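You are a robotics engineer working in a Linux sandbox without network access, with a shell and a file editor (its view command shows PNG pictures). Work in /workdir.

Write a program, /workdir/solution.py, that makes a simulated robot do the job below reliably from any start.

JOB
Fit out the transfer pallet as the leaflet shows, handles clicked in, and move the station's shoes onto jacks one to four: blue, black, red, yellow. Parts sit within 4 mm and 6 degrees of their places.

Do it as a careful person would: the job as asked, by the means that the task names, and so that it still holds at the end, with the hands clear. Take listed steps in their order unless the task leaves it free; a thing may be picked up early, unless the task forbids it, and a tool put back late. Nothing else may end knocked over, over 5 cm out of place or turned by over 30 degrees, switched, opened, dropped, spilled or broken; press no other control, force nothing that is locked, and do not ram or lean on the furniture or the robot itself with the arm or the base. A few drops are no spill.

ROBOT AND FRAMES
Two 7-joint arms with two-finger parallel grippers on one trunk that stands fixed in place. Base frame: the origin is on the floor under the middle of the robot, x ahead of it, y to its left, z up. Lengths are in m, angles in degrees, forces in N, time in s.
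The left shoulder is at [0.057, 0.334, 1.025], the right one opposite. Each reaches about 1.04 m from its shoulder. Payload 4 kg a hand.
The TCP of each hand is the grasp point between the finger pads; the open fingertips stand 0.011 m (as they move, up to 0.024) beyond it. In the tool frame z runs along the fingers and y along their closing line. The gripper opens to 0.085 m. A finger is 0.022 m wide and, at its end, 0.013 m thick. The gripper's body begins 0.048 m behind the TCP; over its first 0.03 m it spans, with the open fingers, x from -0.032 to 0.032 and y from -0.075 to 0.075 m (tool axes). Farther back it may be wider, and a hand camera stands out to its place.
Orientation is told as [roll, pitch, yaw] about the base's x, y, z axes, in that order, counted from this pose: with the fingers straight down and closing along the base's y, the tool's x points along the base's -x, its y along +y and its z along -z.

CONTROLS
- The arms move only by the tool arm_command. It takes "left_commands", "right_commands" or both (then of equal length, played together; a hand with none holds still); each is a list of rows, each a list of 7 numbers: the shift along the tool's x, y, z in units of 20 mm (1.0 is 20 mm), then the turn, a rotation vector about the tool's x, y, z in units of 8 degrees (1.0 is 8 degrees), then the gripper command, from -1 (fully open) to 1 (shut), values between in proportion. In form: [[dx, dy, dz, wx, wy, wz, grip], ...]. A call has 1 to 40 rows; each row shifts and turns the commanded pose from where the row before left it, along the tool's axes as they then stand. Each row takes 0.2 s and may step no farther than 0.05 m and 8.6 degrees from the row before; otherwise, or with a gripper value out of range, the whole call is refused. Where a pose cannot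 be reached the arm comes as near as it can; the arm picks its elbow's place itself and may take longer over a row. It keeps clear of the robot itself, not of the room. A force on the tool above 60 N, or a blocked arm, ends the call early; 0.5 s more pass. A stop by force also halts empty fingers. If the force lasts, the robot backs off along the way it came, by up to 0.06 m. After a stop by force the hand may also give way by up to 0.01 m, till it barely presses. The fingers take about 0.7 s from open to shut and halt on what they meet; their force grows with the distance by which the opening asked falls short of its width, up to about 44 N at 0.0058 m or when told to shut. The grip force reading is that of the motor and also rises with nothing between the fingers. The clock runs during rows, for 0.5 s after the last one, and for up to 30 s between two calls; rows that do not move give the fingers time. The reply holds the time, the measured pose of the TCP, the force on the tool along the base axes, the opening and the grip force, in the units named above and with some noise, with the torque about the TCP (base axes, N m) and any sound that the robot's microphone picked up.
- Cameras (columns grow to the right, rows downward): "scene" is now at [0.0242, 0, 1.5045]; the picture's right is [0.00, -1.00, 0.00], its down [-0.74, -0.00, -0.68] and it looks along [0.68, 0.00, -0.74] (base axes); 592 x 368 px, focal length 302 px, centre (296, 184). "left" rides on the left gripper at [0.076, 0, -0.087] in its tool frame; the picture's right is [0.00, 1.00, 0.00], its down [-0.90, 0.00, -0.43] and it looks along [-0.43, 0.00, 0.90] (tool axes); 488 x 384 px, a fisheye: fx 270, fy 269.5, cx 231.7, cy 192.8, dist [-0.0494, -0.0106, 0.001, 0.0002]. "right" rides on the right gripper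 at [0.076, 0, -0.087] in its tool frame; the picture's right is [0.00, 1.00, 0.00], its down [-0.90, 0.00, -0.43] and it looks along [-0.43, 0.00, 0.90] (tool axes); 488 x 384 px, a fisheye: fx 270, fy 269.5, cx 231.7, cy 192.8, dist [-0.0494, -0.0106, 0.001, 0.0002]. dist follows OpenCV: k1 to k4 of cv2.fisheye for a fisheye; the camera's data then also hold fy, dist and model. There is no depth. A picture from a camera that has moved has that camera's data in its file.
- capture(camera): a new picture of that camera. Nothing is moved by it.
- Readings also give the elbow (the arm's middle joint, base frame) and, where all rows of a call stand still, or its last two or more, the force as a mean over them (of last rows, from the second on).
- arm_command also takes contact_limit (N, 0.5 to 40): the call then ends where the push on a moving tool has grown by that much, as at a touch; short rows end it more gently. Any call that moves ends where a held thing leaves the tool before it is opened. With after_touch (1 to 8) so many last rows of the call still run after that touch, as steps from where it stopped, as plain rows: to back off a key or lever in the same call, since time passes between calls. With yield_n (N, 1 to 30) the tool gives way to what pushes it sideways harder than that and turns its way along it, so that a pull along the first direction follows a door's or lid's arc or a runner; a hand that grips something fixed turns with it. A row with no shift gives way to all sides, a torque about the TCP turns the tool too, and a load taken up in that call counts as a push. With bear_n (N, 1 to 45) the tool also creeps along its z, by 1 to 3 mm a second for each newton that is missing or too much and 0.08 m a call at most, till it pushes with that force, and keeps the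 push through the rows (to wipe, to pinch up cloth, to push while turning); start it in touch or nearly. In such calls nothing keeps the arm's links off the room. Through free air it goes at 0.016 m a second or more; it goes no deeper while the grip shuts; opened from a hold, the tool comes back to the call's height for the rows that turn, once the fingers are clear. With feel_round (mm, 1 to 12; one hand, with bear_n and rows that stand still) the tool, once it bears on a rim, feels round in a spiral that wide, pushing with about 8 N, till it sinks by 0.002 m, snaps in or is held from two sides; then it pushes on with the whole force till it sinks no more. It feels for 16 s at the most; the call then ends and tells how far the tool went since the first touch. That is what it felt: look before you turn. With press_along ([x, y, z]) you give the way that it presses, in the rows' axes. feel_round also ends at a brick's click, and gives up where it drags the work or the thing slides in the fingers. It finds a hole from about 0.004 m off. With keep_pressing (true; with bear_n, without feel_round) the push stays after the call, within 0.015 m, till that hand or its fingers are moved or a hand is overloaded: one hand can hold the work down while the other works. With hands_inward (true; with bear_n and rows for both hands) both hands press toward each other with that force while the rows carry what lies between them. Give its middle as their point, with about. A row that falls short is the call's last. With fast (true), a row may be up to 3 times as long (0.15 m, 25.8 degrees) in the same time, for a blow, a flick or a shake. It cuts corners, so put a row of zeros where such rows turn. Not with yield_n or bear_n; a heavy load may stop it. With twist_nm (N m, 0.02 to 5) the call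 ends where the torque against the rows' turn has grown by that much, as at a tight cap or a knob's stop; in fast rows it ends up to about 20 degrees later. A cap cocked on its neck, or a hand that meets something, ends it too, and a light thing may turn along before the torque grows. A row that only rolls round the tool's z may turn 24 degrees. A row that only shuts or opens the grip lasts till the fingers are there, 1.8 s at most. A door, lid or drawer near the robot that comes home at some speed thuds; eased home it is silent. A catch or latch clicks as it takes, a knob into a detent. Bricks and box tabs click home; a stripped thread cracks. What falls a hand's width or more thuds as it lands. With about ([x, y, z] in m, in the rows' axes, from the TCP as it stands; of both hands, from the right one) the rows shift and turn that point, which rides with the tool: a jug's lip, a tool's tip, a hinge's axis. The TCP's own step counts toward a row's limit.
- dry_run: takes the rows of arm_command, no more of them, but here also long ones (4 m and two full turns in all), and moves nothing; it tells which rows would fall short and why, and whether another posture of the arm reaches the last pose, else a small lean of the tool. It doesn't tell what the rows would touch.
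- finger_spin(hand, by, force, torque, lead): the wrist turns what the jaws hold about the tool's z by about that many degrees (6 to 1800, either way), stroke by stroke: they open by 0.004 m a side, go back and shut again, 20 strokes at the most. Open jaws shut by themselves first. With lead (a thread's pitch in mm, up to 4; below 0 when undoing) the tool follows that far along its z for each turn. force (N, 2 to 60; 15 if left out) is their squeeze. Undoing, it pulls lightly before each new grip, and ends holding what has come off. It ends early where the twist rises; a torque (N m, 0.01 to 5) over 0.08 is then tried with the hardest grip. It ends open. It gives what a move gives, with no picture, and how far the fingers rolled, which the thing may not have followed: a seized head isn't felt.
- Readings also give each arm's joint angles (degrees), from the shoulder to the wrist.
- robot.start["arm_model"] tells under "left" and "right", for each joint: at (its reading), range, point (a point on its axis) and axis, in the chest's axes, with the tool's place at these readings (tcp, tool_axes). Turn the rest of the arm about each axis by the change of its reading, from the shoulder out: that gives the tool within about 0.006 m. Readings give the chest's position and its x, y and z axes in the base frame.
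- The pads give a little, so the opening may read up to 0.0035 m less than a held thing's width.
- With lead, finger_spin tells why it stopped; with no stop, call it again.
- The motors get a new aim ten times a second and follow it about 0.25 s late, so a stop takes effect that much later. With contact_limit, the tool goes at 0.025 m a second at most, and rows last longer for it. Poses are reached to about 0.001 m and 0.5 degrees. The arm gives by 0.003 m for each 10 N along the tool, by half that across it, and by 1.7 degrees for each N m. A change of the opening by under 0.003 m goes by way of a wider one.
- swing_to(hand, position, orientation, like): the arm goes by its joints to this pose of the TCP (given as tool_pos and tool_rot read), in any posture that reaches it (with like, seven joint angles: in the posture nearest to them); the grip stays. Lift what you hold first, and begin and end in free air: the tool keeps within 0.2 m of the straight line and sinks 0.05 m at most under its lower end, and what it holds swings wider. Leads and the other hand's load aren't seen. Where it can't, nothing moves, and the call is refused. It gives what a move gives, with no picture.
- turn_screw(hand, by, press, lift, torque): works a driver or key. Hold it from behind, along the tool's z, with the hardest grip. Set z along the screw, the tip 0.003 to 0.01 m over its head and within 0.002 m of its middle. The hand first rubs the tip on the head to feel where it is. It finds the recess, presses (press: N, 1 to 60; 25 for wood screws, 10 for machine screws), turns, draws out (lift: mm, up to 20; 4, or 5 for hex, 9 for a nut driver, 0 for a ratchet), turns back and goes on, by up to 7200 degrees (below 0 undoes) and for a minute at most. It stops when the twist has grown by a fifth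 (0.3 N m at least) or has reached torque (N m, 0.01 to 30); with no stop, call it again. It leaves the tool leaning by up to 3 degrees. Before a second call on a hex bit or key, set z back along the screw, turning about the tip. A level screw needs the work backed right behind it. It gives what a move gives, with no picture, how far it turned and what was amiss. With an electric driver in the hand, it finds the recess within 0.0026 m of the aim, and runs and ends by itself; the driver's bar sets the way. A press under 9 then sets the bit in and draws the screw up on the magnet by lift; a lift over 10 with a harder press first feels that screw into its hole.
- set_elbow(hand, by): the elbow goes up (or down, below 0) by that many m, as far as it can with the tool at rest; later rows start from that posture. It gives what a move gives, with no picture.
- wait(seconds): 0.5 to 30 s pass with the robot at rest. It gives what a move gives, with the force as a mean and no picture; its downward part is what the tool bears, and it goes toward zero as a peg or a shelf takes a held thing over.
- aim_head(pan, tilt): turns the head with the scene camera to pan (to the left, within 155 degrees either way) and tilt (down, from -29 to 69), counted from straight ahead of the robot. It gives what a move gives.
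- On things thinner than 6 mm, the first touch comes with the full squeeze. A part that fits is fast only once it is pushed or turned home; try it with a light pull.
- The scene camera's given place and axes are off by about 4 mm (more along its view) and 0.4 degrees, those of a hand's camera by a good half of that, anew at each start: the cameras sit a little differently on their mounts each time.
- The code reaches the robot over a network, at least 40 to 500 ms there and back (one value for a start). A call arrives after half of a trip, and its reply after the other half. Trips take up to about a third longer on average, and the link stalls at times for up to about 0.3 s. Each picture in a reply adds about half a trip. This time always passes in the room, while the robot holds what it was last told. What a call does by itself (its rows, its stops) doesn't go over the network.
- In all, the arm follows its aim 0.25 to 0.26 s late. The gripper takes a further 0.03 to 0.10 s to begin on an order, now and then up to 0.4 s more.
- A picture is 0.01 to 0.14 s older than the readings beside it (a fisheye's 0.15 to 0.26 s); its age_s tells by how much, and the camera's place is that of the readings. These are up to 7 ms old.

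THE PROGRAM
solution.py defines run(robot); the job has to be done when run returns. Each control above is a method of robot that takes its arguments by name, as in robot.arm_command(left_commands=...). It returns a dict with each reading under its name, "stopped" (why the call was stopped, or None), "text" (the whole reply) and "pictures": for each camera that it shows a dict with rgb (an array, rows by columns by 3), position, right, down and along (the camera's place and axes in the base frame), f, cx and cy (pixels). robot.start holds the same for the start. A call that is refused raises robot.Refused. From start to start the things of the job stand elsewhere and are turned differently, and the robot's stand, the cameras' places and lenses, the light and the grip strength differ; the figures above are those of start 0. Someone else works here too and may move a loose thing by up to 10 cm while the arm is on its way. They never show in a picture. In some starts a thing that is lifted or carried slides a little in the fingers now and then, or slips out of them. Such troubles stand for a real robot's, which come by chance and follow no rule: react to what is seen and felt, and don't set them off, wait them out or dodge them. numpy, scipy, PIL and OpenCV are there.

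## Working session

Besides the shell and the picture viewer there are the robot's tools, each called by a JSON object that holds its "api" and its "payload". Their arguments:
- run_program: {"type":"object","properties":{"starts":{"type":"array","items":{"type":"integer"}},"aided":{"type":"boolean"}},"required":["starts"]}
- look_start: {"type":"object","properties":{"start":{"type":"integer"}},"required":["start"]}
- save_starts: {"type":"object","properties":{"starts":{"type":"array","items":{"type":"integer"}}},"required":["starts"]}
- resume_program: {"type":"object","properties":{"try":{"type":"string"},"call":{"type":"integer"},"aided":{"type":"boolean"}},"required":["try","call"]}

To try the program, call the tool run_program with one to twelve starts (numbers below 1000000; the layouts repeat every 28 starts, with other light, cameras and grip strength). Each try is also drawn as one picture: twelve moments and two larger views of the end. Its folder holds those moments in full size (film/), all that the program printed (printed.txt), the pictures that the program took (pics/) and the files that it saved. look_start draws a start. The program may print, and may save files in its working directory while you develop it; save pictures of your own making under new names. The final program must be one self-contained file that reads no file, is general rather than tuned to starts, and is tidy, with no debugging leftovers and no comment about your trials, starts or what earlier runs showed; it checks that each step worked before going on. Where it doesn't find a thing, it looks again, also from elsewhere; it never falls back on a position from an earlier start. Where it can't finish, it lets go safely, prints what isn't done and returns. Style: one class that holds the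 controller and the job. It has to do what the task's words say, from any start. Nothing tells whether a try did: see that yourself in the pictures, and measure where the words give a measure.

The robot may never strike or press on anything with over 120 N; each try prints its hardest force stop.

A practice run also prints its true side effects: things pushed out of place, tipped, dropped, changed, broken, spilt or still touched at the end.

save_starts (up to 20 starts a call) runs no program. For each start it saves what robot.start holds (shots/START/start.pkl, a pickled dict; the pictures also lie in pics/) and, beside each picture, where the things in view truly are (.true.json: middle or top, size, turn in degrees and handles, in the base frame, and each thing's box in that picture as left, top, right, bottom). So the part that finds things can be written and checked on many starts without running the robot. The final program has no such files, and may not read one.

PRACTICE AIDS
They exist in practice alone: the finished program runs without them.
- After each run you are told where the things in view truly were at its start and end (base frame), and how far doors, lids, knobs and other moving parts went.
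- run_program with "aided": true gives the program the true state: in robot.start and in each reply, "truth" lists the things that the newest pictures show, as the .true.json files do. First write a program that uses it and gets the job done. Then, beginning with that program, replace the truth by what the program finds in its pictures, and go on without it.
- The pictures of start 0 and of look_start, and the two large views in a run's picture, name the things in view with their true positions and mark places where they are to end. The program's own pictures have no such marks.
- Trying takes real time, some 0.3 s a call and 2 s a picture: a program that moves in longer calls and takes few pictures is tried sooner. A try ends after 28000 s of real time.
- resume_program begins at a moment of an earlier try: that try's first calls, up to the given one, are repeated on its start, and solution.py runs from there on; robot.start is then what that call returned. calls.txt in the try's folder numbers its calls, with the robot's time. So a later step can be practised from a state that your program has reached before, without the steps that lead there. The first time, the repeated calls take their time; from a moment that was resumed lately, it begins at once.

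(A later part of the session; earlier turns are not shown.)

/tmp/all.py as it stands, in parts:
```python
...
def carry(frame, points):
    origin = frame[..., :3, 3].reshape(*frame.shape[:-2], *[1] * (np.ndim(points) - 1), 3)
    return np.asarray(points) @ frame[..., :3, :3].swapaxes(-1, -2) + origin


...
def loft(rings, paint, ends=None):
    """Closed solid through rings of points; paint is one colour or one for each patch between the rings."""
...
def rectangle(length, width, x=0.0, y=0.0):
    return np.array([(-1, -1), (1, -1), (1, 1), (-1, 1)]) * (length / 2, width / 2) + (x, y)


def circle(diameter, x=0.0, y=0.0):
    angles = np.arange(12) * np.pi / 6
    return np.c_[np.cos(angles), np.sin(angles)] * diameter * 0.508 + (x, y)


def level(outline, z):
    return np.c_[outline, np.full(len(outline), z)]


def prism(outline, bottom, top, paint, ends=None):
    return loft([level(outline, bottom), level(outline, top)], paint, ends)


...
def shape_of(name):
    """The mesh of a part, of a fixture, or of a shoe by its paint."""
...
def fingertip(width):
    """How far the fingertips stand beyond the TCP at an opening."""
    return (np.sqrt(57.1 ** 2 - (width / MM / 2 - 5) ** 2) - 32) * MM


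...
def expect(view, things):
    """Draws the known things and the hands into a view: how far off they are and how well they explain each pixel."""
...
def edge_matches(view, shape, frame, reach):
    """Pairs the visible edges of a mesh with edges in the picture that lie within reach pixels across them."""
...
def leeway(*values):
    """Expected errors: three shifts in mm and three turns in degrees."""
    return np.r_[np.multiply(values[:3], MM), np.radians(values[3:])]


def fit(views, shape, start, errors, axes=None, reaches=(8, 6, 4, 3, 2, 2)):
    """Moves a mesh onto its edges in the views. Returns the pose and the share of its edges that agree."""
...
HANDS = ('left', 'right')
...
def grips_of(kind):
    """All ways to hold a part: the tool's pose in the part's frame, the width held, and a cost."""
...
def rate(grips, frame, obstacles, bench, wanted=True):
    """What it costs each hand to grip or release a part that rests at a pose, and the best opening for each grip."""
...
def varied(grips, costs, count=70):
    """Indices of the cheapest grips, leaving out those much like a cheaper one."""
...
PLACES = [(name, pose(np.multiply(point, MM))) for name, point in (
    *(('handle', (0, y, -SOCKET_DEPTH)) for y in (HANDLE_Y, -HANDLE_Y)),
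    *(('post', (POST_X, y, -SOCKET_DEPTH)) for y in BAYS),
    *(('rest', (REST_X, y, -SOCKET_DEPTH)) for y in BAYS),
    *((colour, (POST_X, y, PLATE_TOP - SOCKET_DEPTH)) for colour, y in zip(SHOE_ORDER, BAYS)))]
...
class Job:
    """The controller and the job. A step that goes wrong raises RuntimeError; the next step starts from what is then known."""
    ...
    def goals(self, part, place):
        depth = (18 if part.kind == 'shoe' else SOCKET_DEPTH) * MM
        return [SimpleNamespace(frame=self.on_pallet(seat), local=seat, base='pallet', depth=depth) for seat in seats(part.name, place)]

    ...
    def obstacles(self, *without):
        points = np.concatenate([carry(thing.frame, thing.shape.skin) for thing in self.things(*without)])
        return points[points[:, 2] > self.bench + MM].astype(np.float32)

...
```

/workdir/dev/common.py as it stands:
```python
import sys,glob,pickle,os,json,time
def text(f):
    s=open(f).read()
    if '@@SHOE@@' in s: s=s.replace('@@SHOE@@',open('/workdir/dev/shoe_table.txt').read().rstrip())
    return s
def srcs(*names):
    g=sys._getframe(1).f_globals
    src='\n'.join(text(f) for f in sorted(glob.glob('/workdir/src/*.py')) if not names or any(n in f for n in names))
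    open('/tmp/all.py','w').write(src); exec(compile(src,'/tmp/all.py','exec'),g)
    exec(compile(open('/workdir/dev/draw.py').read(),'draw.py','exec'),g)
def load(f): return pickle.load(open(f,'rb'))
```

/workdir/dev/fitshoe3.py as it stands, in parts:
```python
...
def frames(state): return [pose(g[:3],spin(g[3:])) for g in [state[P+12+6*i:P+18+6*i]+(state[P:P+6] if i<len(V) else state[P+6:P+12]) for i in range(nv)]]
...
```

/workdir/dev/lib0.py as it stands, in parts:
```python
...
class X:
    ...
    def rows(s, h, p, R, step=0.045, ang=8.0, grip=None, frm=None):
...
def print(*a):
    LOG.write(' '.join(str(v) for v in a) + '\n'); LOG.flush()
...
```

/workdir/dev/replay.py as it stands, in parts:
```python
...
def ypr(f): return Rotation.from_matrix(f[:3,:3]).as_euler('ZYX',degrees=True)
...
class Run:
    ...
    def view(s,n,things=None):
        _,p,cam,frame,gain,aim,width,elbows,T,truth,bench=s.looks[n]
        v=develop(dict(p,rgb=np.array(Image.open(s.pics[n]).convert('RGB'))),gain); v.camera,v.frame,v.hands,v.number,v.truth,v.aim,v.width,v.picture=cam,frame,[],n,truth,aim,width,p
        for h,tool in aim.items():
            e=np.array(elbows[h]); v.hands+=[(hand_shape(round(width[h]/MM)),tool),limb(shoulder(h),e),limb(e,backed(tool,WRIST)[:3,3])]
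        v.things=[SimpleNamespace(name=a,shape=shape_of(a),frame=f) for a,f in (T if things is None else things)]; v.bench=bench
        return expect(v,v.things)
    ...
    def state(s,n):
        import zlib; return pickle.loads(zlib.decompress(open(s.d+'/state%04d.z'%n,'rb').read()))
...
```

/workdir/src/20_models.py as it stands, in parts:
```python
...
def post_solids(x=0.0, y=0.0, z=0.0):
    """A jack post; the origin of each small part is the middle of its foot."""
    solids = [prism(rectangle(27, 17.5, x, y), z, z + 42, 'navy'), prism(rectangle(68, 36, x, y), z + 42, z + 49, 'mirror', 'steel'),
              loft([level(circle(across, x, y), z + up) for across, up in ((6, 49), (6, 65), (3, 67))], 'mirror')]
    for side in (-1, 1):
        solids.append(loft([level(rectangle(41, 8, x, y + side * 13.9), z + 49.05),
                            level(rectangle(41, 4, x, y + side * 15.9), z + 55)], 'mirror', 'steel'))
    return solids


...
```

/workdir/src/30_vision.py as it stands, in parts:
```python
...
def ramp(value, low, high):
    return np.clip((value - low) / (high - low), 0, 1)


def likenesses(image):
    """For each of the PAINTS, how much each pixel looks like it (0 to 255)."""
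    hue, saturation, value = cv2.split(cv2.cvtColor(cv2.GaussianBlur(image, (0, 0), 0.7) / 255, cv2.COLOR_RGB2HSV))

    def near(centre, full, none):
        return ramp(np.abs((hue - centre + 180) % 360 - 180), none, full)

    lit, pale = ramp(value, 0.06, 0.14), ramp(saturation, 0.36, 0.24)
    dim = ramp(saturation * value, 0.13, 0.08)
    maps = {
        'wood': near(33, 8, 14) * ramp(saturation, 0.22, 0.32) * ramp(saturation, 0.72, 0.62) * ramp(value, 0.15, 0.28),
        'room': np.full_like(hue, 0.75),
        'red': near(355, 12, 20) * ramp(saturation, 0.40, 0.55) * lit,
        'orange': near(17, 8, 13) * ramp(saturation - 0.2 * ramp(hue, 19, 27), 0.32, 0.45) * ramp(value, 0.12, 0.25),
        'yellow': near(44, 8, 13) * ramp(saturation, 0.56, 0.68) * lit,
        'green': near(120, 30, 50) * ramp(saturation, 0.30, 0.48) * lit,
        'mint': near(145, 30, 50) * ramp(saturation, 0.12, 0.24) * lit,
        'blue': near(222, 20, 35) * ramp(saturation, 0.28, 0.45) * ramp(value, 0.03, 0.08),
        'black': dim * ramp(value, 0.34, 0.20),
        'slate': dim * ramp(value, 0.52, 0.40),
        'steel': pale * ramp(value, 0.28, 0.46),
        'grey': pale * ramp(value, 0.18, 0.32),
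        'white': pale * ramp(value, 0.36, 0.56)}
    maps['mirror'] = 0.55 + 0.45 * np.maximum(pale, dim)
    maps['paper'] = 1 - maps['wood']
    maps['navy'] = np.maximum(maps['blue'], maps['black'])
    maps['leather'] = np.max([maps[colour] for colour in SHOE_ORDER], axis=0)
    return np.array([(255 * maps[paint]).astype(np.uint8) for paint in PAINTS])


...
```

```bash
cd /workdir; grep -v "track post" runs/014_start2/log.txt | cut -c1-330
```

```text
      #182 right n27 ok [817 -388 831] F[-0.6 -0.4 -1.4] w35.7 
    #184 sight_load -> hold vs grip [1.1 0.5 0.5][-0.1 1.3 -0.3] T[0 -1 -1.1] y90 t2 
    refit pallet True [0.3 -1.2 -0.4][0 0 0]
OFFSET (3, 0)
      #185 right n2 ok [819 -389 821] F[0 0.1 -2] w35.7 
      #186 right n1 ok [819 -389 821] F[-0.5 -0.2 -1.8] w35.7 
      #187 right n1 ok [819 -389 821] F[-0.4 -0.8 -1.3] w35.7 
      #188 right n1 ok [819 -389 821] F[0.1 -0.6 -1] w35.7 
    #188 settle -> [-1.6 0.5 0.9][0.1 0.3 0.1] (4s)
      #189 right n19 STOP [818 -389 816] F[-0.5 0.2 -0.2] w35.7 4
    #189 lower -> False over 13.3 (6s)
      #190 arm_command ! the right tool went since the first touch: [-0.0014, -0.0003, -0.0133] / stopped in row 2 (right hand): it sank and bears again, or is held from two sides; the commanded pose is now the measured one
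      #190 right n2 STOP [816 -390 803] F[0.2 -0.7 -0.9] w35.7 
felt [1.1 -1.5 0.2][-1.2 -0.8 0.2] sim 5.1 real 5.0 stopped in row 2 (right hand): it sank and bears again, or is held from two sides; the commanded pose is now the measured one
force [-0.5 -0.5  1. ] [-0.01, 0.01, 0.02] 31.5
    #193 sight_load -> hold vs grip [1.1 0.5 0.5][-0.1 1.3 -0.3] T[-0.6 -0.9 -1] y90 t1 
      #194 right n6 ok [816 -389 831] F[-0.3 0.4 -1.1] w35.7 
    #196 sight_load -> hold vs grip [1.1 0.5 0.5][-0.1 1.3 -0.3] T[0.2 -0.3 0.2] y90 t1 
OFFSET (0, 3)
      #197 right n2 ok [816 -386 821] F[-0.6 -1 -1.6] w35.7 
    #197 settle -> [0.2 -0.1 -1.8][-0.1 0.2 0.2] 
      #198 right n19 STOP [817 -386 817] F[0.3 0.9 -0.2] w35.7 4
    #198 lower -> False over 14.6 
      #199 arm_command ! the right tool went since the first touch: [-0.0016, -0.0041, -0.0139] / stopped in row 2 (right hand): it sank and bears again, or is held from two sides; the commanded pose is now the measured one
      #199 right n2 STOP [816 -390 802] F[-0.4 0.5 0.3] w35.7 
felt [0.5 -0.8 -0.6][0.4 -1 0.1] sim 7.1 real 5.3 stopped in row 2 (right hand): it sank and bears again, or is held from two sides; the commanded pose is now the measured one
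force [-0.2  0.8  0.5] [-0.01, 0.01, 0.04] 31.4
    #202 sight_load -> hold vs grip [1.1 0.5 0.5][-0.1 1.3 -0.3] T[-0.7 -0.6 -0.6] y90 t2 
      #203 right n6 ok [815 -390 832] F[0.5 -0.4 -1] w35.7 
    #205 sight_load -> hold vs grip [1.1 0.5 0.5][-0.1 1.3 -0.3] T[-0.2 0 -0.2] y90 t2 
OFFSET (-3, 0)
      #206 right n2 ok [813 -389 821] F[-0.2 0.3 -1.2] w35.7 
      #207 right n1 ok [813 -389 821] F[0.4 0.2 -0.9] w35.7 
      #208 right n1 ok [813 -389 821] F[0.2 -0.1 -0.5] w35.7 
      #209 right n1 ok [813 -389 821] F[-0.3 -0.4 -1.2] w35.7 
    #209 settle -> [0.9 1.5 1][-0.5 -0.4 0] 
      #210 right n19 STOP [815 -390 814] F[2.2 -0.1 0.5] w35.7 4
    #210 lower -> False over 11.0 (4s)
      #211 arm_command ! the right tool went since the first touch: [-0.0001, -0.0001, -0.012] / stopped in row 2 (right hand): it sank and bears again, or is held from two sides; the commanded pose is now the measured one
      #211 right n2 STOP [814 -389 802] F[0.7 0.1 0.5] w35.7 
felt [-0.7 -0.2 -0.5][-0.3 -1.1 -0.3] sim 2.9 real 2.1 stopped in row 2 (right hand): it sank and bears again, or is held from two sides; the commanded pose is now the measured one
force [0.7 0.1 0.1] [0.01, 0.03, -0.02] 31.2
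    #214 sight_load -> hold vs grip [1.1 0.5 0.5][-0.1 1.3 -0.3] T[-1.1 -0.5 -1.2] y89 t1 
      #215 right n6 ok [814 -389 831] F[0.6 0.4 -1.2] w35.7 
    #217 sight_load -> hold vs grip [1.1 0.5 0.5][-0.1 1.3 -0.3] T[-0.6 -2 -1.1] y89 t1 
OFFSET (0, -3)
      #218 right n2 ok [816 -392 821] F[0.3 -0.9 -1.4] w35.7 
      #219 right n1 ok [816 -392 821] F[0.1 -1.1 -1.7] w35.7 
      #220 right n1 ok [816 -392 821] F[-0.4 0.8 -1.5] w35.7 
      #221 right n1 ok [816 -392 821] F[0.7 0.5 -0.1] w35.7 
    #221 settle -> [-0.6 -0.5 -1][0.4 -0.3 0.2] 
      #222 right n19 STOP [816 -391 815] F[0.1 1.1 0.6] w35.7 4
    #222 lower -> False over 12.3 (5s)
      #223 arm_command ! the right tool went since the first touch: [0.0001, 0.0017, -0.0125] / stopped in row 2 (right hand): it sank and bears again, or is held from two sides; the commanded pose is now the measured one
      #223 right n2 STOP [816 -390 803] F[0.2 1.2 -0.2] w35.7 
felt [0.4 -1.3 0.5][-0.4 -0.4 -0.1] sim 4.9 real 3.3 stopped in row 2 (right hand): it sank and bears again, or is held from two sides; the commanded pose is now the measured one
force [-0.9  0.4  0.4] [-0.01, 0.01, -0.01] 31.2
    #226 sight_load -> hold vs grip [1.1 0.5 0.5][-0.1 1.3 -0.3] T[-0.5 -0.1 -0.6] y90 t1 
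      #227 right n6 ok [816 -390 831] F[0.6 0.3 -2.2] w35.7 
    #229 sight_load -> hold vs grip [1.1 0.5 0.5][-0.1 1.3 -0.3] T[-0.5 -0.4 -0.8] y90 t1 
OFFSET (2.5, 2.5)
      #230 right n2 ok [818 -387 821] F[-0.5 0.8 -1.6] w35.7 
      #231 right n1 ok [818 -387 821] F[0.8 -0.8 -1.1] w35.7 
      #232 right n1 ok [818 -387 821] F[0.5 0.1 -0.8] w35.7 
      #233 right n1 ok [818 -387 821] F[-0.1 -0.4 -1.6] w35.7 
    #233 settle -> [1.6 0.2 1.6][-0.3 -0.3 0.1] 
      #234 right n19 STOP [820 -387 816] F[0.3 -0.2 0.4] w35.7 4
    #234 lower -> False over 13.7 (3s)
      #235 arm_command ! the right tool went since the first touch: [-0.0049, -0.0015, -0.0144] / stopped in row 2 (right hand): it sank and bears again, or is held from two sides; the commanded pose is now the measured one
      #235 right n2 STOP [815 -387 801] F[0.4 -0.7 -0.3] w35.3 
felt [0.1 0.8 -1.5][-1.4 -1 0] sim 10.5 real 7.9 stopped in row 2 (right hand): it sank and bears again, or is held from two sides; the commanded pose is now the measured one
force [-0.7 -0.1  1. ] [0.01, 0.0, 0.05] 30.6
    #238 sight_load -> hold vs grip [1.1 0.5 0.5][-0.1 1.3 -0.3] T[-0.1 -0.2 -1.6] y90 t1 
      #239 right n7 ok [815 -387 832] F[-0.4 -0.1 -1] w35.3 
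    #241 sight_load -> hold vs grip [1.1 0.5 0.5][-0.1 1.3 -0.3] T[-0.6 -0.7 -0.4] y90 t1 
OFFSET (0, 0)
      #242 right n2 ok [816 -389 821] F[0.2 0.4 0] w35.3 
      #243 right n1 ok [816 -389 821] F[0.3 0.4 -0.9] w35.3 
      #244 right n1 ok [816 -389 821] F[0.1 0.5 -1.8] w35.3 
      #245 right n1 ok [816 -389 821] F[0.2 -0.2 -0.9] w35.3 
    #245 settle -> [2 0.4 0.6][0 -0.3 -0.1] (4s)
      #246 right n19 STOP [816 -389 813] F[-0.7 -0.4 0.2] w35.3 4
    #246 lower -> False over 10.7 (6s)
      #247 arm_command ! the right tool went since the first touch: [-0.0007, -0.0002, -0.0002]
      #247 right n2 ok [816 -389 813] F[-1.4 4.5 6.4] w35.3 
felt [-0.1 -0.3 0.3][-0.1 -0.8 1.4] sim 18.0 real 15.0 None
force [-0.4  4.8  6.3] [0.2, -0.13, 0.06] 31.5
    #250 sight_load -> hold vs grip [1.1 0.5 0.5][-0.1 1.3 -0.3] T[-0.2 -1.3 -1.4] y91 t1 
      #251 right n6 ok [815 -390 830] F[1.3 -0.8 -1.7] w35.3 
    #253 sight_load -> hold vs grip [1.5 0.4 0.5][-0.2 3.5 -0.1] T[-0.5 -1.6 -0.3] y91 t1 
OFFSET (-4, 1)
      #254 right n2 ok [812 -388 821] F[0 0.2 -0.5] w35.3 
    #254 settle -> [-0.2 -0.6 -1][-0.4 0 0] 
      #255 right n19 STOP [812 -388 816] F[0.7 -1 1] w35.3 4
    #255 lower -> False over 13.7 
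      #256 arm_command ! the right tool went since the first touch: [0.0039, -0.0006, -0.0135] / stopped in row 2 (right hand): it sank and bears again, or is held from two sides; the commanded pose is now the measured one
      #256 right n2 STOP [816 -387 803] F[0.9 0.2 1.3] w35.3 
felt [1.2 1.9 0.7][-0.4 -1.1 -0.7] sim 10.5 real 10.1 stopped in row 2 (right hand): it sank and bears again, or is held from two sides; the commanded pose is now the measured one
force [ 0.1 -0.7 -0.3] [0.02, -0.01, 0.0] 30.8
    #259 sight_load -> hold vs grip [1.5 0.4 0.5][-0.2 3.5 -0.1] T[-0.8 0.7 -0.9] y89 t2 
      #260 right n6 ok [816 -388 830] F[-0.2 -0.4 -1.3] w35.3 
    #262 sight_load -> hold vs grip [1.5 0.4 0.5][-0.2 3.5 -0.1] T[-0.1 0 -0.8] y89 t2 
left [49.0, -16.8, 69.6, 110.6, 26.1, 47.2, -19.2] [-0.0088, 0.4248, 1.4278]
      #263 set_elbow ! left hand out of reach, approached as far as the arm can: row 1
left [11.2, -5.0, 45.1, 110.3, 2.1, 43.4, 3.5] [0.0322, 0.3447, 1.4432] 2.8999999999999773 [420 579 1087][30 -30 -180]
left [-36.0, 15.4, -4.9, 103.2, 1.2, 36.7, 0.9] [0.1445, 0.4014, 1.4291] 3.0 [0.2 0.4 0][0.1 0.2 0] [ 0.5 -1.  36.4  2.2]
      #265 set_elbow ! left hand out of reach, approached as far as the arm can: row 1
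left [-36.0, 15.3, -4.8, 103.2, 1.1, 36.7, 1.0] [0.1455, 0.3977, 1.431] 3.8999999999999773 [0 0.2 -0.2][0.1 0.2 0]
left [-1.6, 22.2, -7.6, 95.3, 6.9, 43.1, 110.6] [0.2213, 0.3397, 1.4156] 6.300000000000068 [-0.4 -1.4 0.3][0.2 0 0.1] [  0.5   2.2  42.8 114.1]
      #267 set_elbow ! left hand out of reach, approached as far as the arm can: row 1
left [-1.6, 22.2, -7.6, 95.3, 6.9, 43.1, 110.6] [0.2213, 0.3397, 1.4156] 7.2000000000000455 [-0.4 -1.3 0.3][0.1 0.2 0.2]
left [42.9, 29.5, 23.8, 84.9, -4.6, 49.2, -141.3] [0.2141, 0.1916, 1.3884] 13.5 [0.6 0.4 0.6][0.1 -0.1 0.1] [   0.6   12.2   50.1 -154.7]
      #269 set_elbow ! left hand out of reach, approached as far as the arm can: row 1
left [42.9, 29.5, 23.8, 84.9, -4.6, 49.2, -141.3] [0.2141, 0.1916, 1.3884] 14.5 [0.7 0.5 0.5][0.1 -0.1 0.1]
END calls 269 t 542 real 155 cpu 11
```

```bash
cd /workdir; cat > dev/t27.py <<'E'
import sys; sys.path.insert(0,'dev')
from replay import *
from scipy.optimize import least_squares
np.set_printoptions(precision=2,suppress=True,linewidth=200)
r=Run('013'); r2=Run('011'); shape=shape_of('post'); rows=[]; ims=[]
for run,ns in ((r2,[n for n in r2.looks if n<55]),(r,[n for n in r.looks if 160<n<376 or 440<n<570])):
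  for n in ns:
    if run.looks[n][2]=='scene': continue
    v=run.view(n)
    if run is r2:
        T=r.view(60).things; v.frame=v.frame@r.state(55)['mounts'][v.camera]; v.things=T
    for t in v.things:
        if t.name!='post' or t.frame[2,2]<0.999 or t.frame[2,3]>0.753: continue
        d=np.linalg.norm(v.frame[:3,3]-t.frame[:3,3])
        if d>0.33: continue
        expect(v,[u for u in v.things if u is not t])
        f=t.frame.copy(); f[2,3]=v.bench if f[2,3]<0.744 else v.bench+0.01
        if run is r2: f[2,3]=r.state(55)['bench']
        f,ag=fit([v],shape,f,leeway(3,3,0.01,0.01,0.01,3))
        m=edge_matches(v,shape,f,3)
        if not m or ag<0.5: continue
        L=shape.edge[m.index]*1000; tg=shape.tangents[m.index]
        for k in range(len(L)):
            if m.weight[k]>0.3: rows.append((*L[k],*np.abs(tg[k]),m.miss[k]/m.scale[k],m.slope[k]@f[:3,0]/1000/m.scale[k],m.slope[k]@f[:3,1]/1000/m.scale[k],m.slope[k,2]/1000/m.scale[k],d))
A=np.array(rows); print(len(A))
key=np.c_[np.where(A[:,3]>.7,0,np.abs(A[:,0])),np.where(A[:,4]>.7,0,np.abs(A[:,1])),np.where(A[:,5]>.7,0,A[:,2])].round(0)
for k in np.unique(key,axis=0):
    B=A[(key==k).all(1)]
    if len(B)<40: continue
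    M=np.c_[B[:,7]*np.sign(B[:,0]),B[:,8]*np.sign(B[:,1]),B[:,9]]
    s=least_squares(lambda p:np.r_[M@p-B[:,6],0.5*p],np.zeros(3),loss='cauchy',f_scale=0.4)
    print(k,len(B),'out x,y,up',s.x,'res %.2f'%np.median(np.abs(s.fun)))
E
python3 dev/t27.py
cat > dev/t28.py <<'E'
import sys; sys.path.insert(0,'dev')
from replay import *
def job_at(r,n):
    class R: start={h+k:v for h in HANDS for k,v in (('_tool_pos',[0,0,1]),('_tool_rot',[0,0,0]))}
    j=Job(R); state=r.state(n)
    for p,q in zip(j.parts,state.pop('parts')): vars(p).update(q)
    j.fixtures={n:SimpleNamespace(shape=shape_of(n),**f) for n,f in state.pop('fixtures').items()}
    vars(j).update(state); j.inland=j.inland.astype(np.float32); return j
if __name__=='__main__':
    j=job_at(Run('013'),565)
    for p in j.parts: print(p.name,(p.frame[:3,3]*1000).round(),ypr(p.frame).round())
E
python3 dev/t28.py
```

```text
15628
[ 0.  0. 49.] 91 out x,y,up [ 0.18  0.18 -0.2 ] res 0.22
[ 0.  0. 65.] 82 out x,y,up [0.21 0.21 0.31] res 0.36
[ 0.  0. 67.] 181 out x,y,up [0.16 0.15 0.38] res 0.28
[ 0.  1. 67.] 181 out x,y,up [0.06 0.23 0.3 ] res 0.22
[0. 3. 0.] 289 out x,y,up [0.   0.29 0.  ] res 0.09
[ 0.  3. 49.] 84 out x,y,up [ 0.07  0.31 -0.38] res 0.18
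[ 0.  3. 65.] 85 out x,y,up [0.07 0.29 0.18] res 0.13
[0. 9. 0.] 145 out x,y,up [-0.    0.59  2.48] res 0.19
[ 0. 10. 49.] 1930 out x,y,up [ 0.    0.   -0.52] res 0.21
[ 0. 14. 55.] 2066 out x,y,up [ 0.   -0.11  0.04] res 0.12
[ 0. 18. 42.] 776 out x,y,up [-0.   -0.64 -1.64] res 0.35
[ 0. 18. 49.] 2044 out x,y,up [ 0.   -0.55 -0.67] res 0.39
[ 0. 18. 55.] 2042 out x,y,up [ 0.   -0.16 -0.13] res 0.17
[ 1.  0. 67.] 174 out x,y,up [0.17 0.04 0.19] res 0.34
[2. 3. 0.] 223 out x,y,up [ 0.77 -0.03 -0.  ] res 0.30
[3. 0. 0.] 74 out x,y,up [0.37 0.   0.  ] res 0.08
[ 3.  0. 49.] 95 out x,y,up [0.47 0.09 0.36] res 0.24
[ 3.  0. 65.] 68 out x,y,up [0.18 0.05 0.7 ] res 0.47
[3. 2. 0.] 188 out x,y,up [ 0.46 -0.19 -0.  ] res 0.33
[14.  0.  0.] 63 out x,y,up [ 0.26 -0.    2.2 ] res 0.23
[14.  9.  0.] 331 out x,y,up [ 0.37 -0.09 -0.  ] res 0.30
[20.  0. 49.] 334 out x,y,up [ 0.09 -0.    0.69] res 0.26
[20.  0. 55.] 323 out x,y,up [-0.18 -0.    0.2 ] res 0.27
[20. 10.  0.] 186 out x,y,up [ 0.17  0.02 -0.02] res 0.29
[20. 11.  0.] 180 out x,y,up [ 0.28  0.08 -0.05] res 0.36
[20. 12.  0.] 179 out x,y,up [-0.04 -0.21  0.14] res 0.35
[20. 13.  0.] 180 out x,y,up [ 0.   -0.1   0.06] res 0.34
[20. 18.  0.] 312 out x,y,up [-0.33 -0.34  0.02] res 0.40
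[34.  0. 42.] 521 out x,y,up [-0.57 -0.   -0.87] res 0.28
[34.  0. 49.] 1821 out x,y,up [-0.23 -0.   -0.53] res 0.21
[34. 18.  0.] 354 out x,y,up [-0.45 -0.56 -0.  ] res 0.58
handle [ 759. -148.  749.] [ 0.  0. -0.]
handle [ 760. -542.  749.] [-180.   -0.    0.]
post [ 818. -477.  749.] [ 0.  0. -0.]
post [656. 333. 739.] [-117.    0.    0.]
post [ 817. -389.  749.] [ 0.  0. -0.]
post [570. 281. 739.] [72. -0.  0.]
rest [ 702. -477.  749.] [ 0.  0. -0.]
rest [ 701. -389.  749.] [ 0.  0. -0.]
rest [ 701. -213.  749.] [ 0.  0. -0.]
rest [ 701. -301.  749.] [ 0.  0. -0.]
blue [818. 129. 784.] [-0.  0.  0.]
black [818. -47. 784.] [0. 0. 0.]
red [763. 352. 755.] [115.  12. -81.]
yellow [817.  41. 784.] [ 0. -0. -0.]
```

```bash
cd /workdir; cat > dev/t29.py <<'E'
import sys; sys.path.insert(0,'dev')
from t28 import *
np.set_printoptions(precision=2,suppress=True,linewidth=200)
j=job_at(Run('013'),565); p=j.parts[12]; cat=grips_of('shoe'); ob=j.obstacles(p)
c,o=rate(cat,p.frame,ob,j.bench); c=c+cat.costs
def gd(k): return '%s z %s y %s w %.0f base %.1f'%((carry(cat.frames[k],(0,0,fingertip(cat.widths[k])))*1000).round(),cat.frames[k][:3,2].round(1),cat.frames[k][:3,1].round(1),cat.widths[k]*1000,cat.costs[k])
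print(len(cat.frames),'pick'); 
for k in varied(cat,c[0],12): print(k,gd(k),c[:,k],o[k])
g=j.goals(p,PLACES[12][1])[0]; c2,o2=rate(cat,g.frame,ob,j.bench); c2=c2+cat.costs
print('place')
for k in varied(cat,c2[1],14): print(k,gd(k),c2[:,k],o2[k])
print(np.isfinite(c2).sum(1))
E
python3 dev/t29.py
```

```text
1926 pick
1473 [-96.   5.  64.] z [-0.5  0.9 -0. ] y [ 0. -0. -1.] w 43 base 1.3 [3.67  inf] 0.052000000000000005
1472 [-96.   5.  64.] z [-0.5  0.9 -0. ] y [0. 0. 1.] w 43 base 1.3 [3.81  inf] 0.052000000000000005
place
21 [ 1. -1. 50.] z [ 0.5  0.  -0.9] y [ 0. -1.  0.] w 44 base 0.0 [ inf 0.11] 0.068
25 [-7. -1. 63.] z [ 0.5  0.  -0.9] y [ 0. -1.  0.] w 44 base 0.5 [ inf 0.61] 0.068
365 [-27.  -3.  47.] z [ 0.3  0.  -1. ] y [ 0. -1.  0.] w 44 base 1.0 [inf  1.] 0.07200000000000001
777 [-87.   2.  56.] z [ 0.3  0.  -1. ] y [ 0. -1.  0.] w 66 base 1.0 [ inf 1.03] 0.085
61 [-3. -4. 49.] z [ 0.3 -0.2 -0.9] y [-0.1 -1.   0.2] w 47 base 1.2 [ inf 1.41] 0.07200000000000001
347 [-30.  -3.  61.] z [ 0.5  0.  -0.9] y [ 0. -1.  0.] w 44 base 1.2 [ inf 1.49] 0.07200000000000001
781 [-91.   2.  70.] z [ 0.3  0.  -1. ] y [ 0. -1.  0.] w 66 base 1.5 [ inf 1.53] 0.085
53 [-3.  3. 49.] z [ 0.3  0.2 -0.9] y [ 0.1 -1.  -0.2] w 46 base 1.2 [ inf 1.65] 0.07200000000000001
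65 [-7. -1. 63.] z [ 0.3 -0.2 -0.9] y [-0.1 -1.   0.2] w 45 base 1.7 [inf 1.9] 0.07200000000000001
28 [ 1.  2. 50.] z [ 0.5  0.2 -0.8] y [-0.1  1.   0.2] w 46 base 1.2 [ inf 2.09] 0.07200000000000001
57 [-7. -0. 63.] z [ 0.3  0.2 -0.9] y [ 0.1 -1.  -0.2] w 45 base 1.7 [ inf 2.15] 0.07200000000000001
357 [-23.  -6.  49.] z [ 0.5 -0.2 -0.8] y [-0.1 -1.   0.2] w 52 base 2.0 [ inf 2.16] 0.076
377 [-31.  -1.  61.] z [ 0.3  0.2 -0.9] y [ 0.1 -1.  -0.2] w 43 base 2.1 [ inf 2.19] 0.068
36 [ 1. -4. 51.] z [ 0.5 -0.2 -0.8] y [ 0.1  1.  -0.2] w 48 base 1.2 [ inf 2.22] 0.076
[  0 138]
```

View /workdir/runs/013_start2/pics/000_scene.png

```text
The path /workdir/runs/013_start2/pics/000_scene.png does not exist. Please provide a valid path.
```

```bash
cd /workdir; cp -r src /tmp/src_v1; python3 - <<'E'
import re
def sub(f,a,b,n=1):
    s=open(f).read(); assert s.count(a)>=1,(f,a); open(f,'w').write(s.replace(a,b))
sub('src/30_vision.py',"near(120, 30, 50) * ramp(saturation, 0.30, 0.48) * lit","near(120, 30, 50) * ramp(saturation, 0.20, 0.38) * lit")
sub('src/30_vision.py',"'steel': pale * ramp(value, 0.28, 0.46)","'steel': pale * ramp(value, 0.24, 0.42)")
sub('src/30_vision.py',"'grey': pale * ramp(value, 0.18, 0.32)","'grey': pale * ramp(value, 0.14, 0.26)")
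sub('src/30_vision.py',"'white': pale * ramp(value, 0.36, 0.56)","'white': pale * ramp(value, 0.24, 0.46)")
sub('src/30_vision.py',"near(44, 8, 13)","near(43, 8, 13)")
sub('src/20_models.py',"""prism(rectangle(27, 17.5, x, y), z, z + 42, 'navy'), prism(rectangle(68, 36, x, y), z + 42, z + 49, 'mirror', 'steel'),
              loft([level(circle(across, x, y), z + up) for across, up in ((6, 49), (6, 65), (3, 67))], 'mirror')]""",
"""prism(rectangle(27.5, 17.5, x, y), z, z + 41, 'navy'), prism(rectangle(67.4, 35.2, x, y), z + 41, z + 48.6, 'mirror', 'steel'),
              loft([level(circle(across, x, y), z + up) for across, up in ((6.5, 48.6), (6.5, 65.3), (3.2, 67.3))], 'mirror')]""")
sub('src/20_models.py',"""rectangle(41, 8, x, y + side * 13.9), z + 49.05),
                            level(rectangle(41, 4, x, y + side * 15.9), z + 55)""","""rectangle(41, 7.6, x, y + side * 13.7), z + 48.65),
                            level(rectangle(41, 3.8, x, y + side * 15.6), z + 55)""")
E
python3 dev/t26.py 013 1 | head -16 & (timeout 560 python3 dev/t16.py 1 2 3 8 11 14 2>&1 | cut -c1-150); wait
```

```text
shoe 0 81 like [0.44 0.62 0.7  0.89] ag [0.13 0.3  0.38 0.56] match [0.37 0.53 0.57 0.7 ] q [0.31 0.38 0.46 0.61]
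shoe 0.012 82 like [0.92 0.91 0.85 0.69] ag [0.49 0.46 0.33 0.18] match [0.69 0.68 0.58 0.43] q [0.6  0.56 0.5  0.3 ]
shoe 0.025 77 like [0.88 0.84 0.7  0.55] ag [0.68 0.42 0.23 0.13] match [0.78 0.59 0.45 0.35] q [0.61 0.44 0.33 0.22]
shoe 0.06 76 like [0.88 0.73 0.58 0.24] ag [0.33 0.3  0.15 0.08] match [0.61 0.47 0.35 0.16] q [ 0.45  0.39  0.23 -0.02]
handle 0 46 like [0.72 0.84 0.9  0.95] ag [0.61 0.68 0.72 0.85] match [0.72 0.77 0.83 0.89] q [0.56 0.67 0.75 0.82]
handle 0.012 44 like [0.9  0.87 0.76 0.49] ag [0.7  0.66 0.3  0.19] match [0.78 0.77 0.5  0.31] q [0.71 0.69 0.39 0.18]
handle 0.025 43 like [0.78 0.78 0.71 0.24] ag [0.71 0.63 0.34 0.1 ] match [0.73 0.68 0.52 0.18] q [0.65 0.58 0.41 0.02]
handle 0.06 38 like [0.36 0.28 0.19 0.04] ag [0.19 0.16 0.13 0.08] match [0.22 0.21 0.15 0.06] q [ 0.06  0.01 -0.04 -0.17]
rest 0 109 like [0.42 0.52 0.7  0.89] ag [0.4  0.53 0.6  0.73] match [0.53 0.57 0.64 0.81] q [0.38 0.44 0.55 0.71]
rest 0.012 113 like [0.92 0.85 0.75 0.41] ag [0.74 0.55 0.39 0.1 ] match [0.8  0.7  0.55 0.27] q [0.71 0.55 0.4  0.11]
rest 0.025 106 like [1.   0.97 0.58 0.09] ag [0.47 0.38 0.21 0.07] match [0.72 0.61 0.36 0.09] q [ 0.66  0.53  0.25 -0.11]
rest 0.06 96 like [0.51 0.41 0.26 0.04] ag [0.23 0.14 0.11 0.05] match [0.37 0.25 0.18 0.05] q [ 0.14  0.05 -0.01 -0.16]
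post 0 94 like [0.63 0.74 0.86 0.96] ag [0.28 0.44 0.51 0.66] match [0.59 0.62 0.7  0.79] q [0.4  0.46 0.54 0.67]
post 0.012 93 like [1.   0.99 0.87 0.74] ag [0.53 0.46 0.37 0.22] match [0.76 0.63 0.59 0.48] q [0.71 0.53 0.43 0.34]
post 0.025 87 like [0.99 0.98 0.85 0.56] ag [0.35 0.32 0.24 0.16] match [0.65 0.61 0.52 0.35] q [0.42 0.39 0.31 0.19]
post 0.06 85 like [1.   1.   0.86 0.38] ag [0.24 0.18 0.14 0.08] match [0.59 0.56 0.48 0.25] q [0.36 0.33 0.26 0.02]
```

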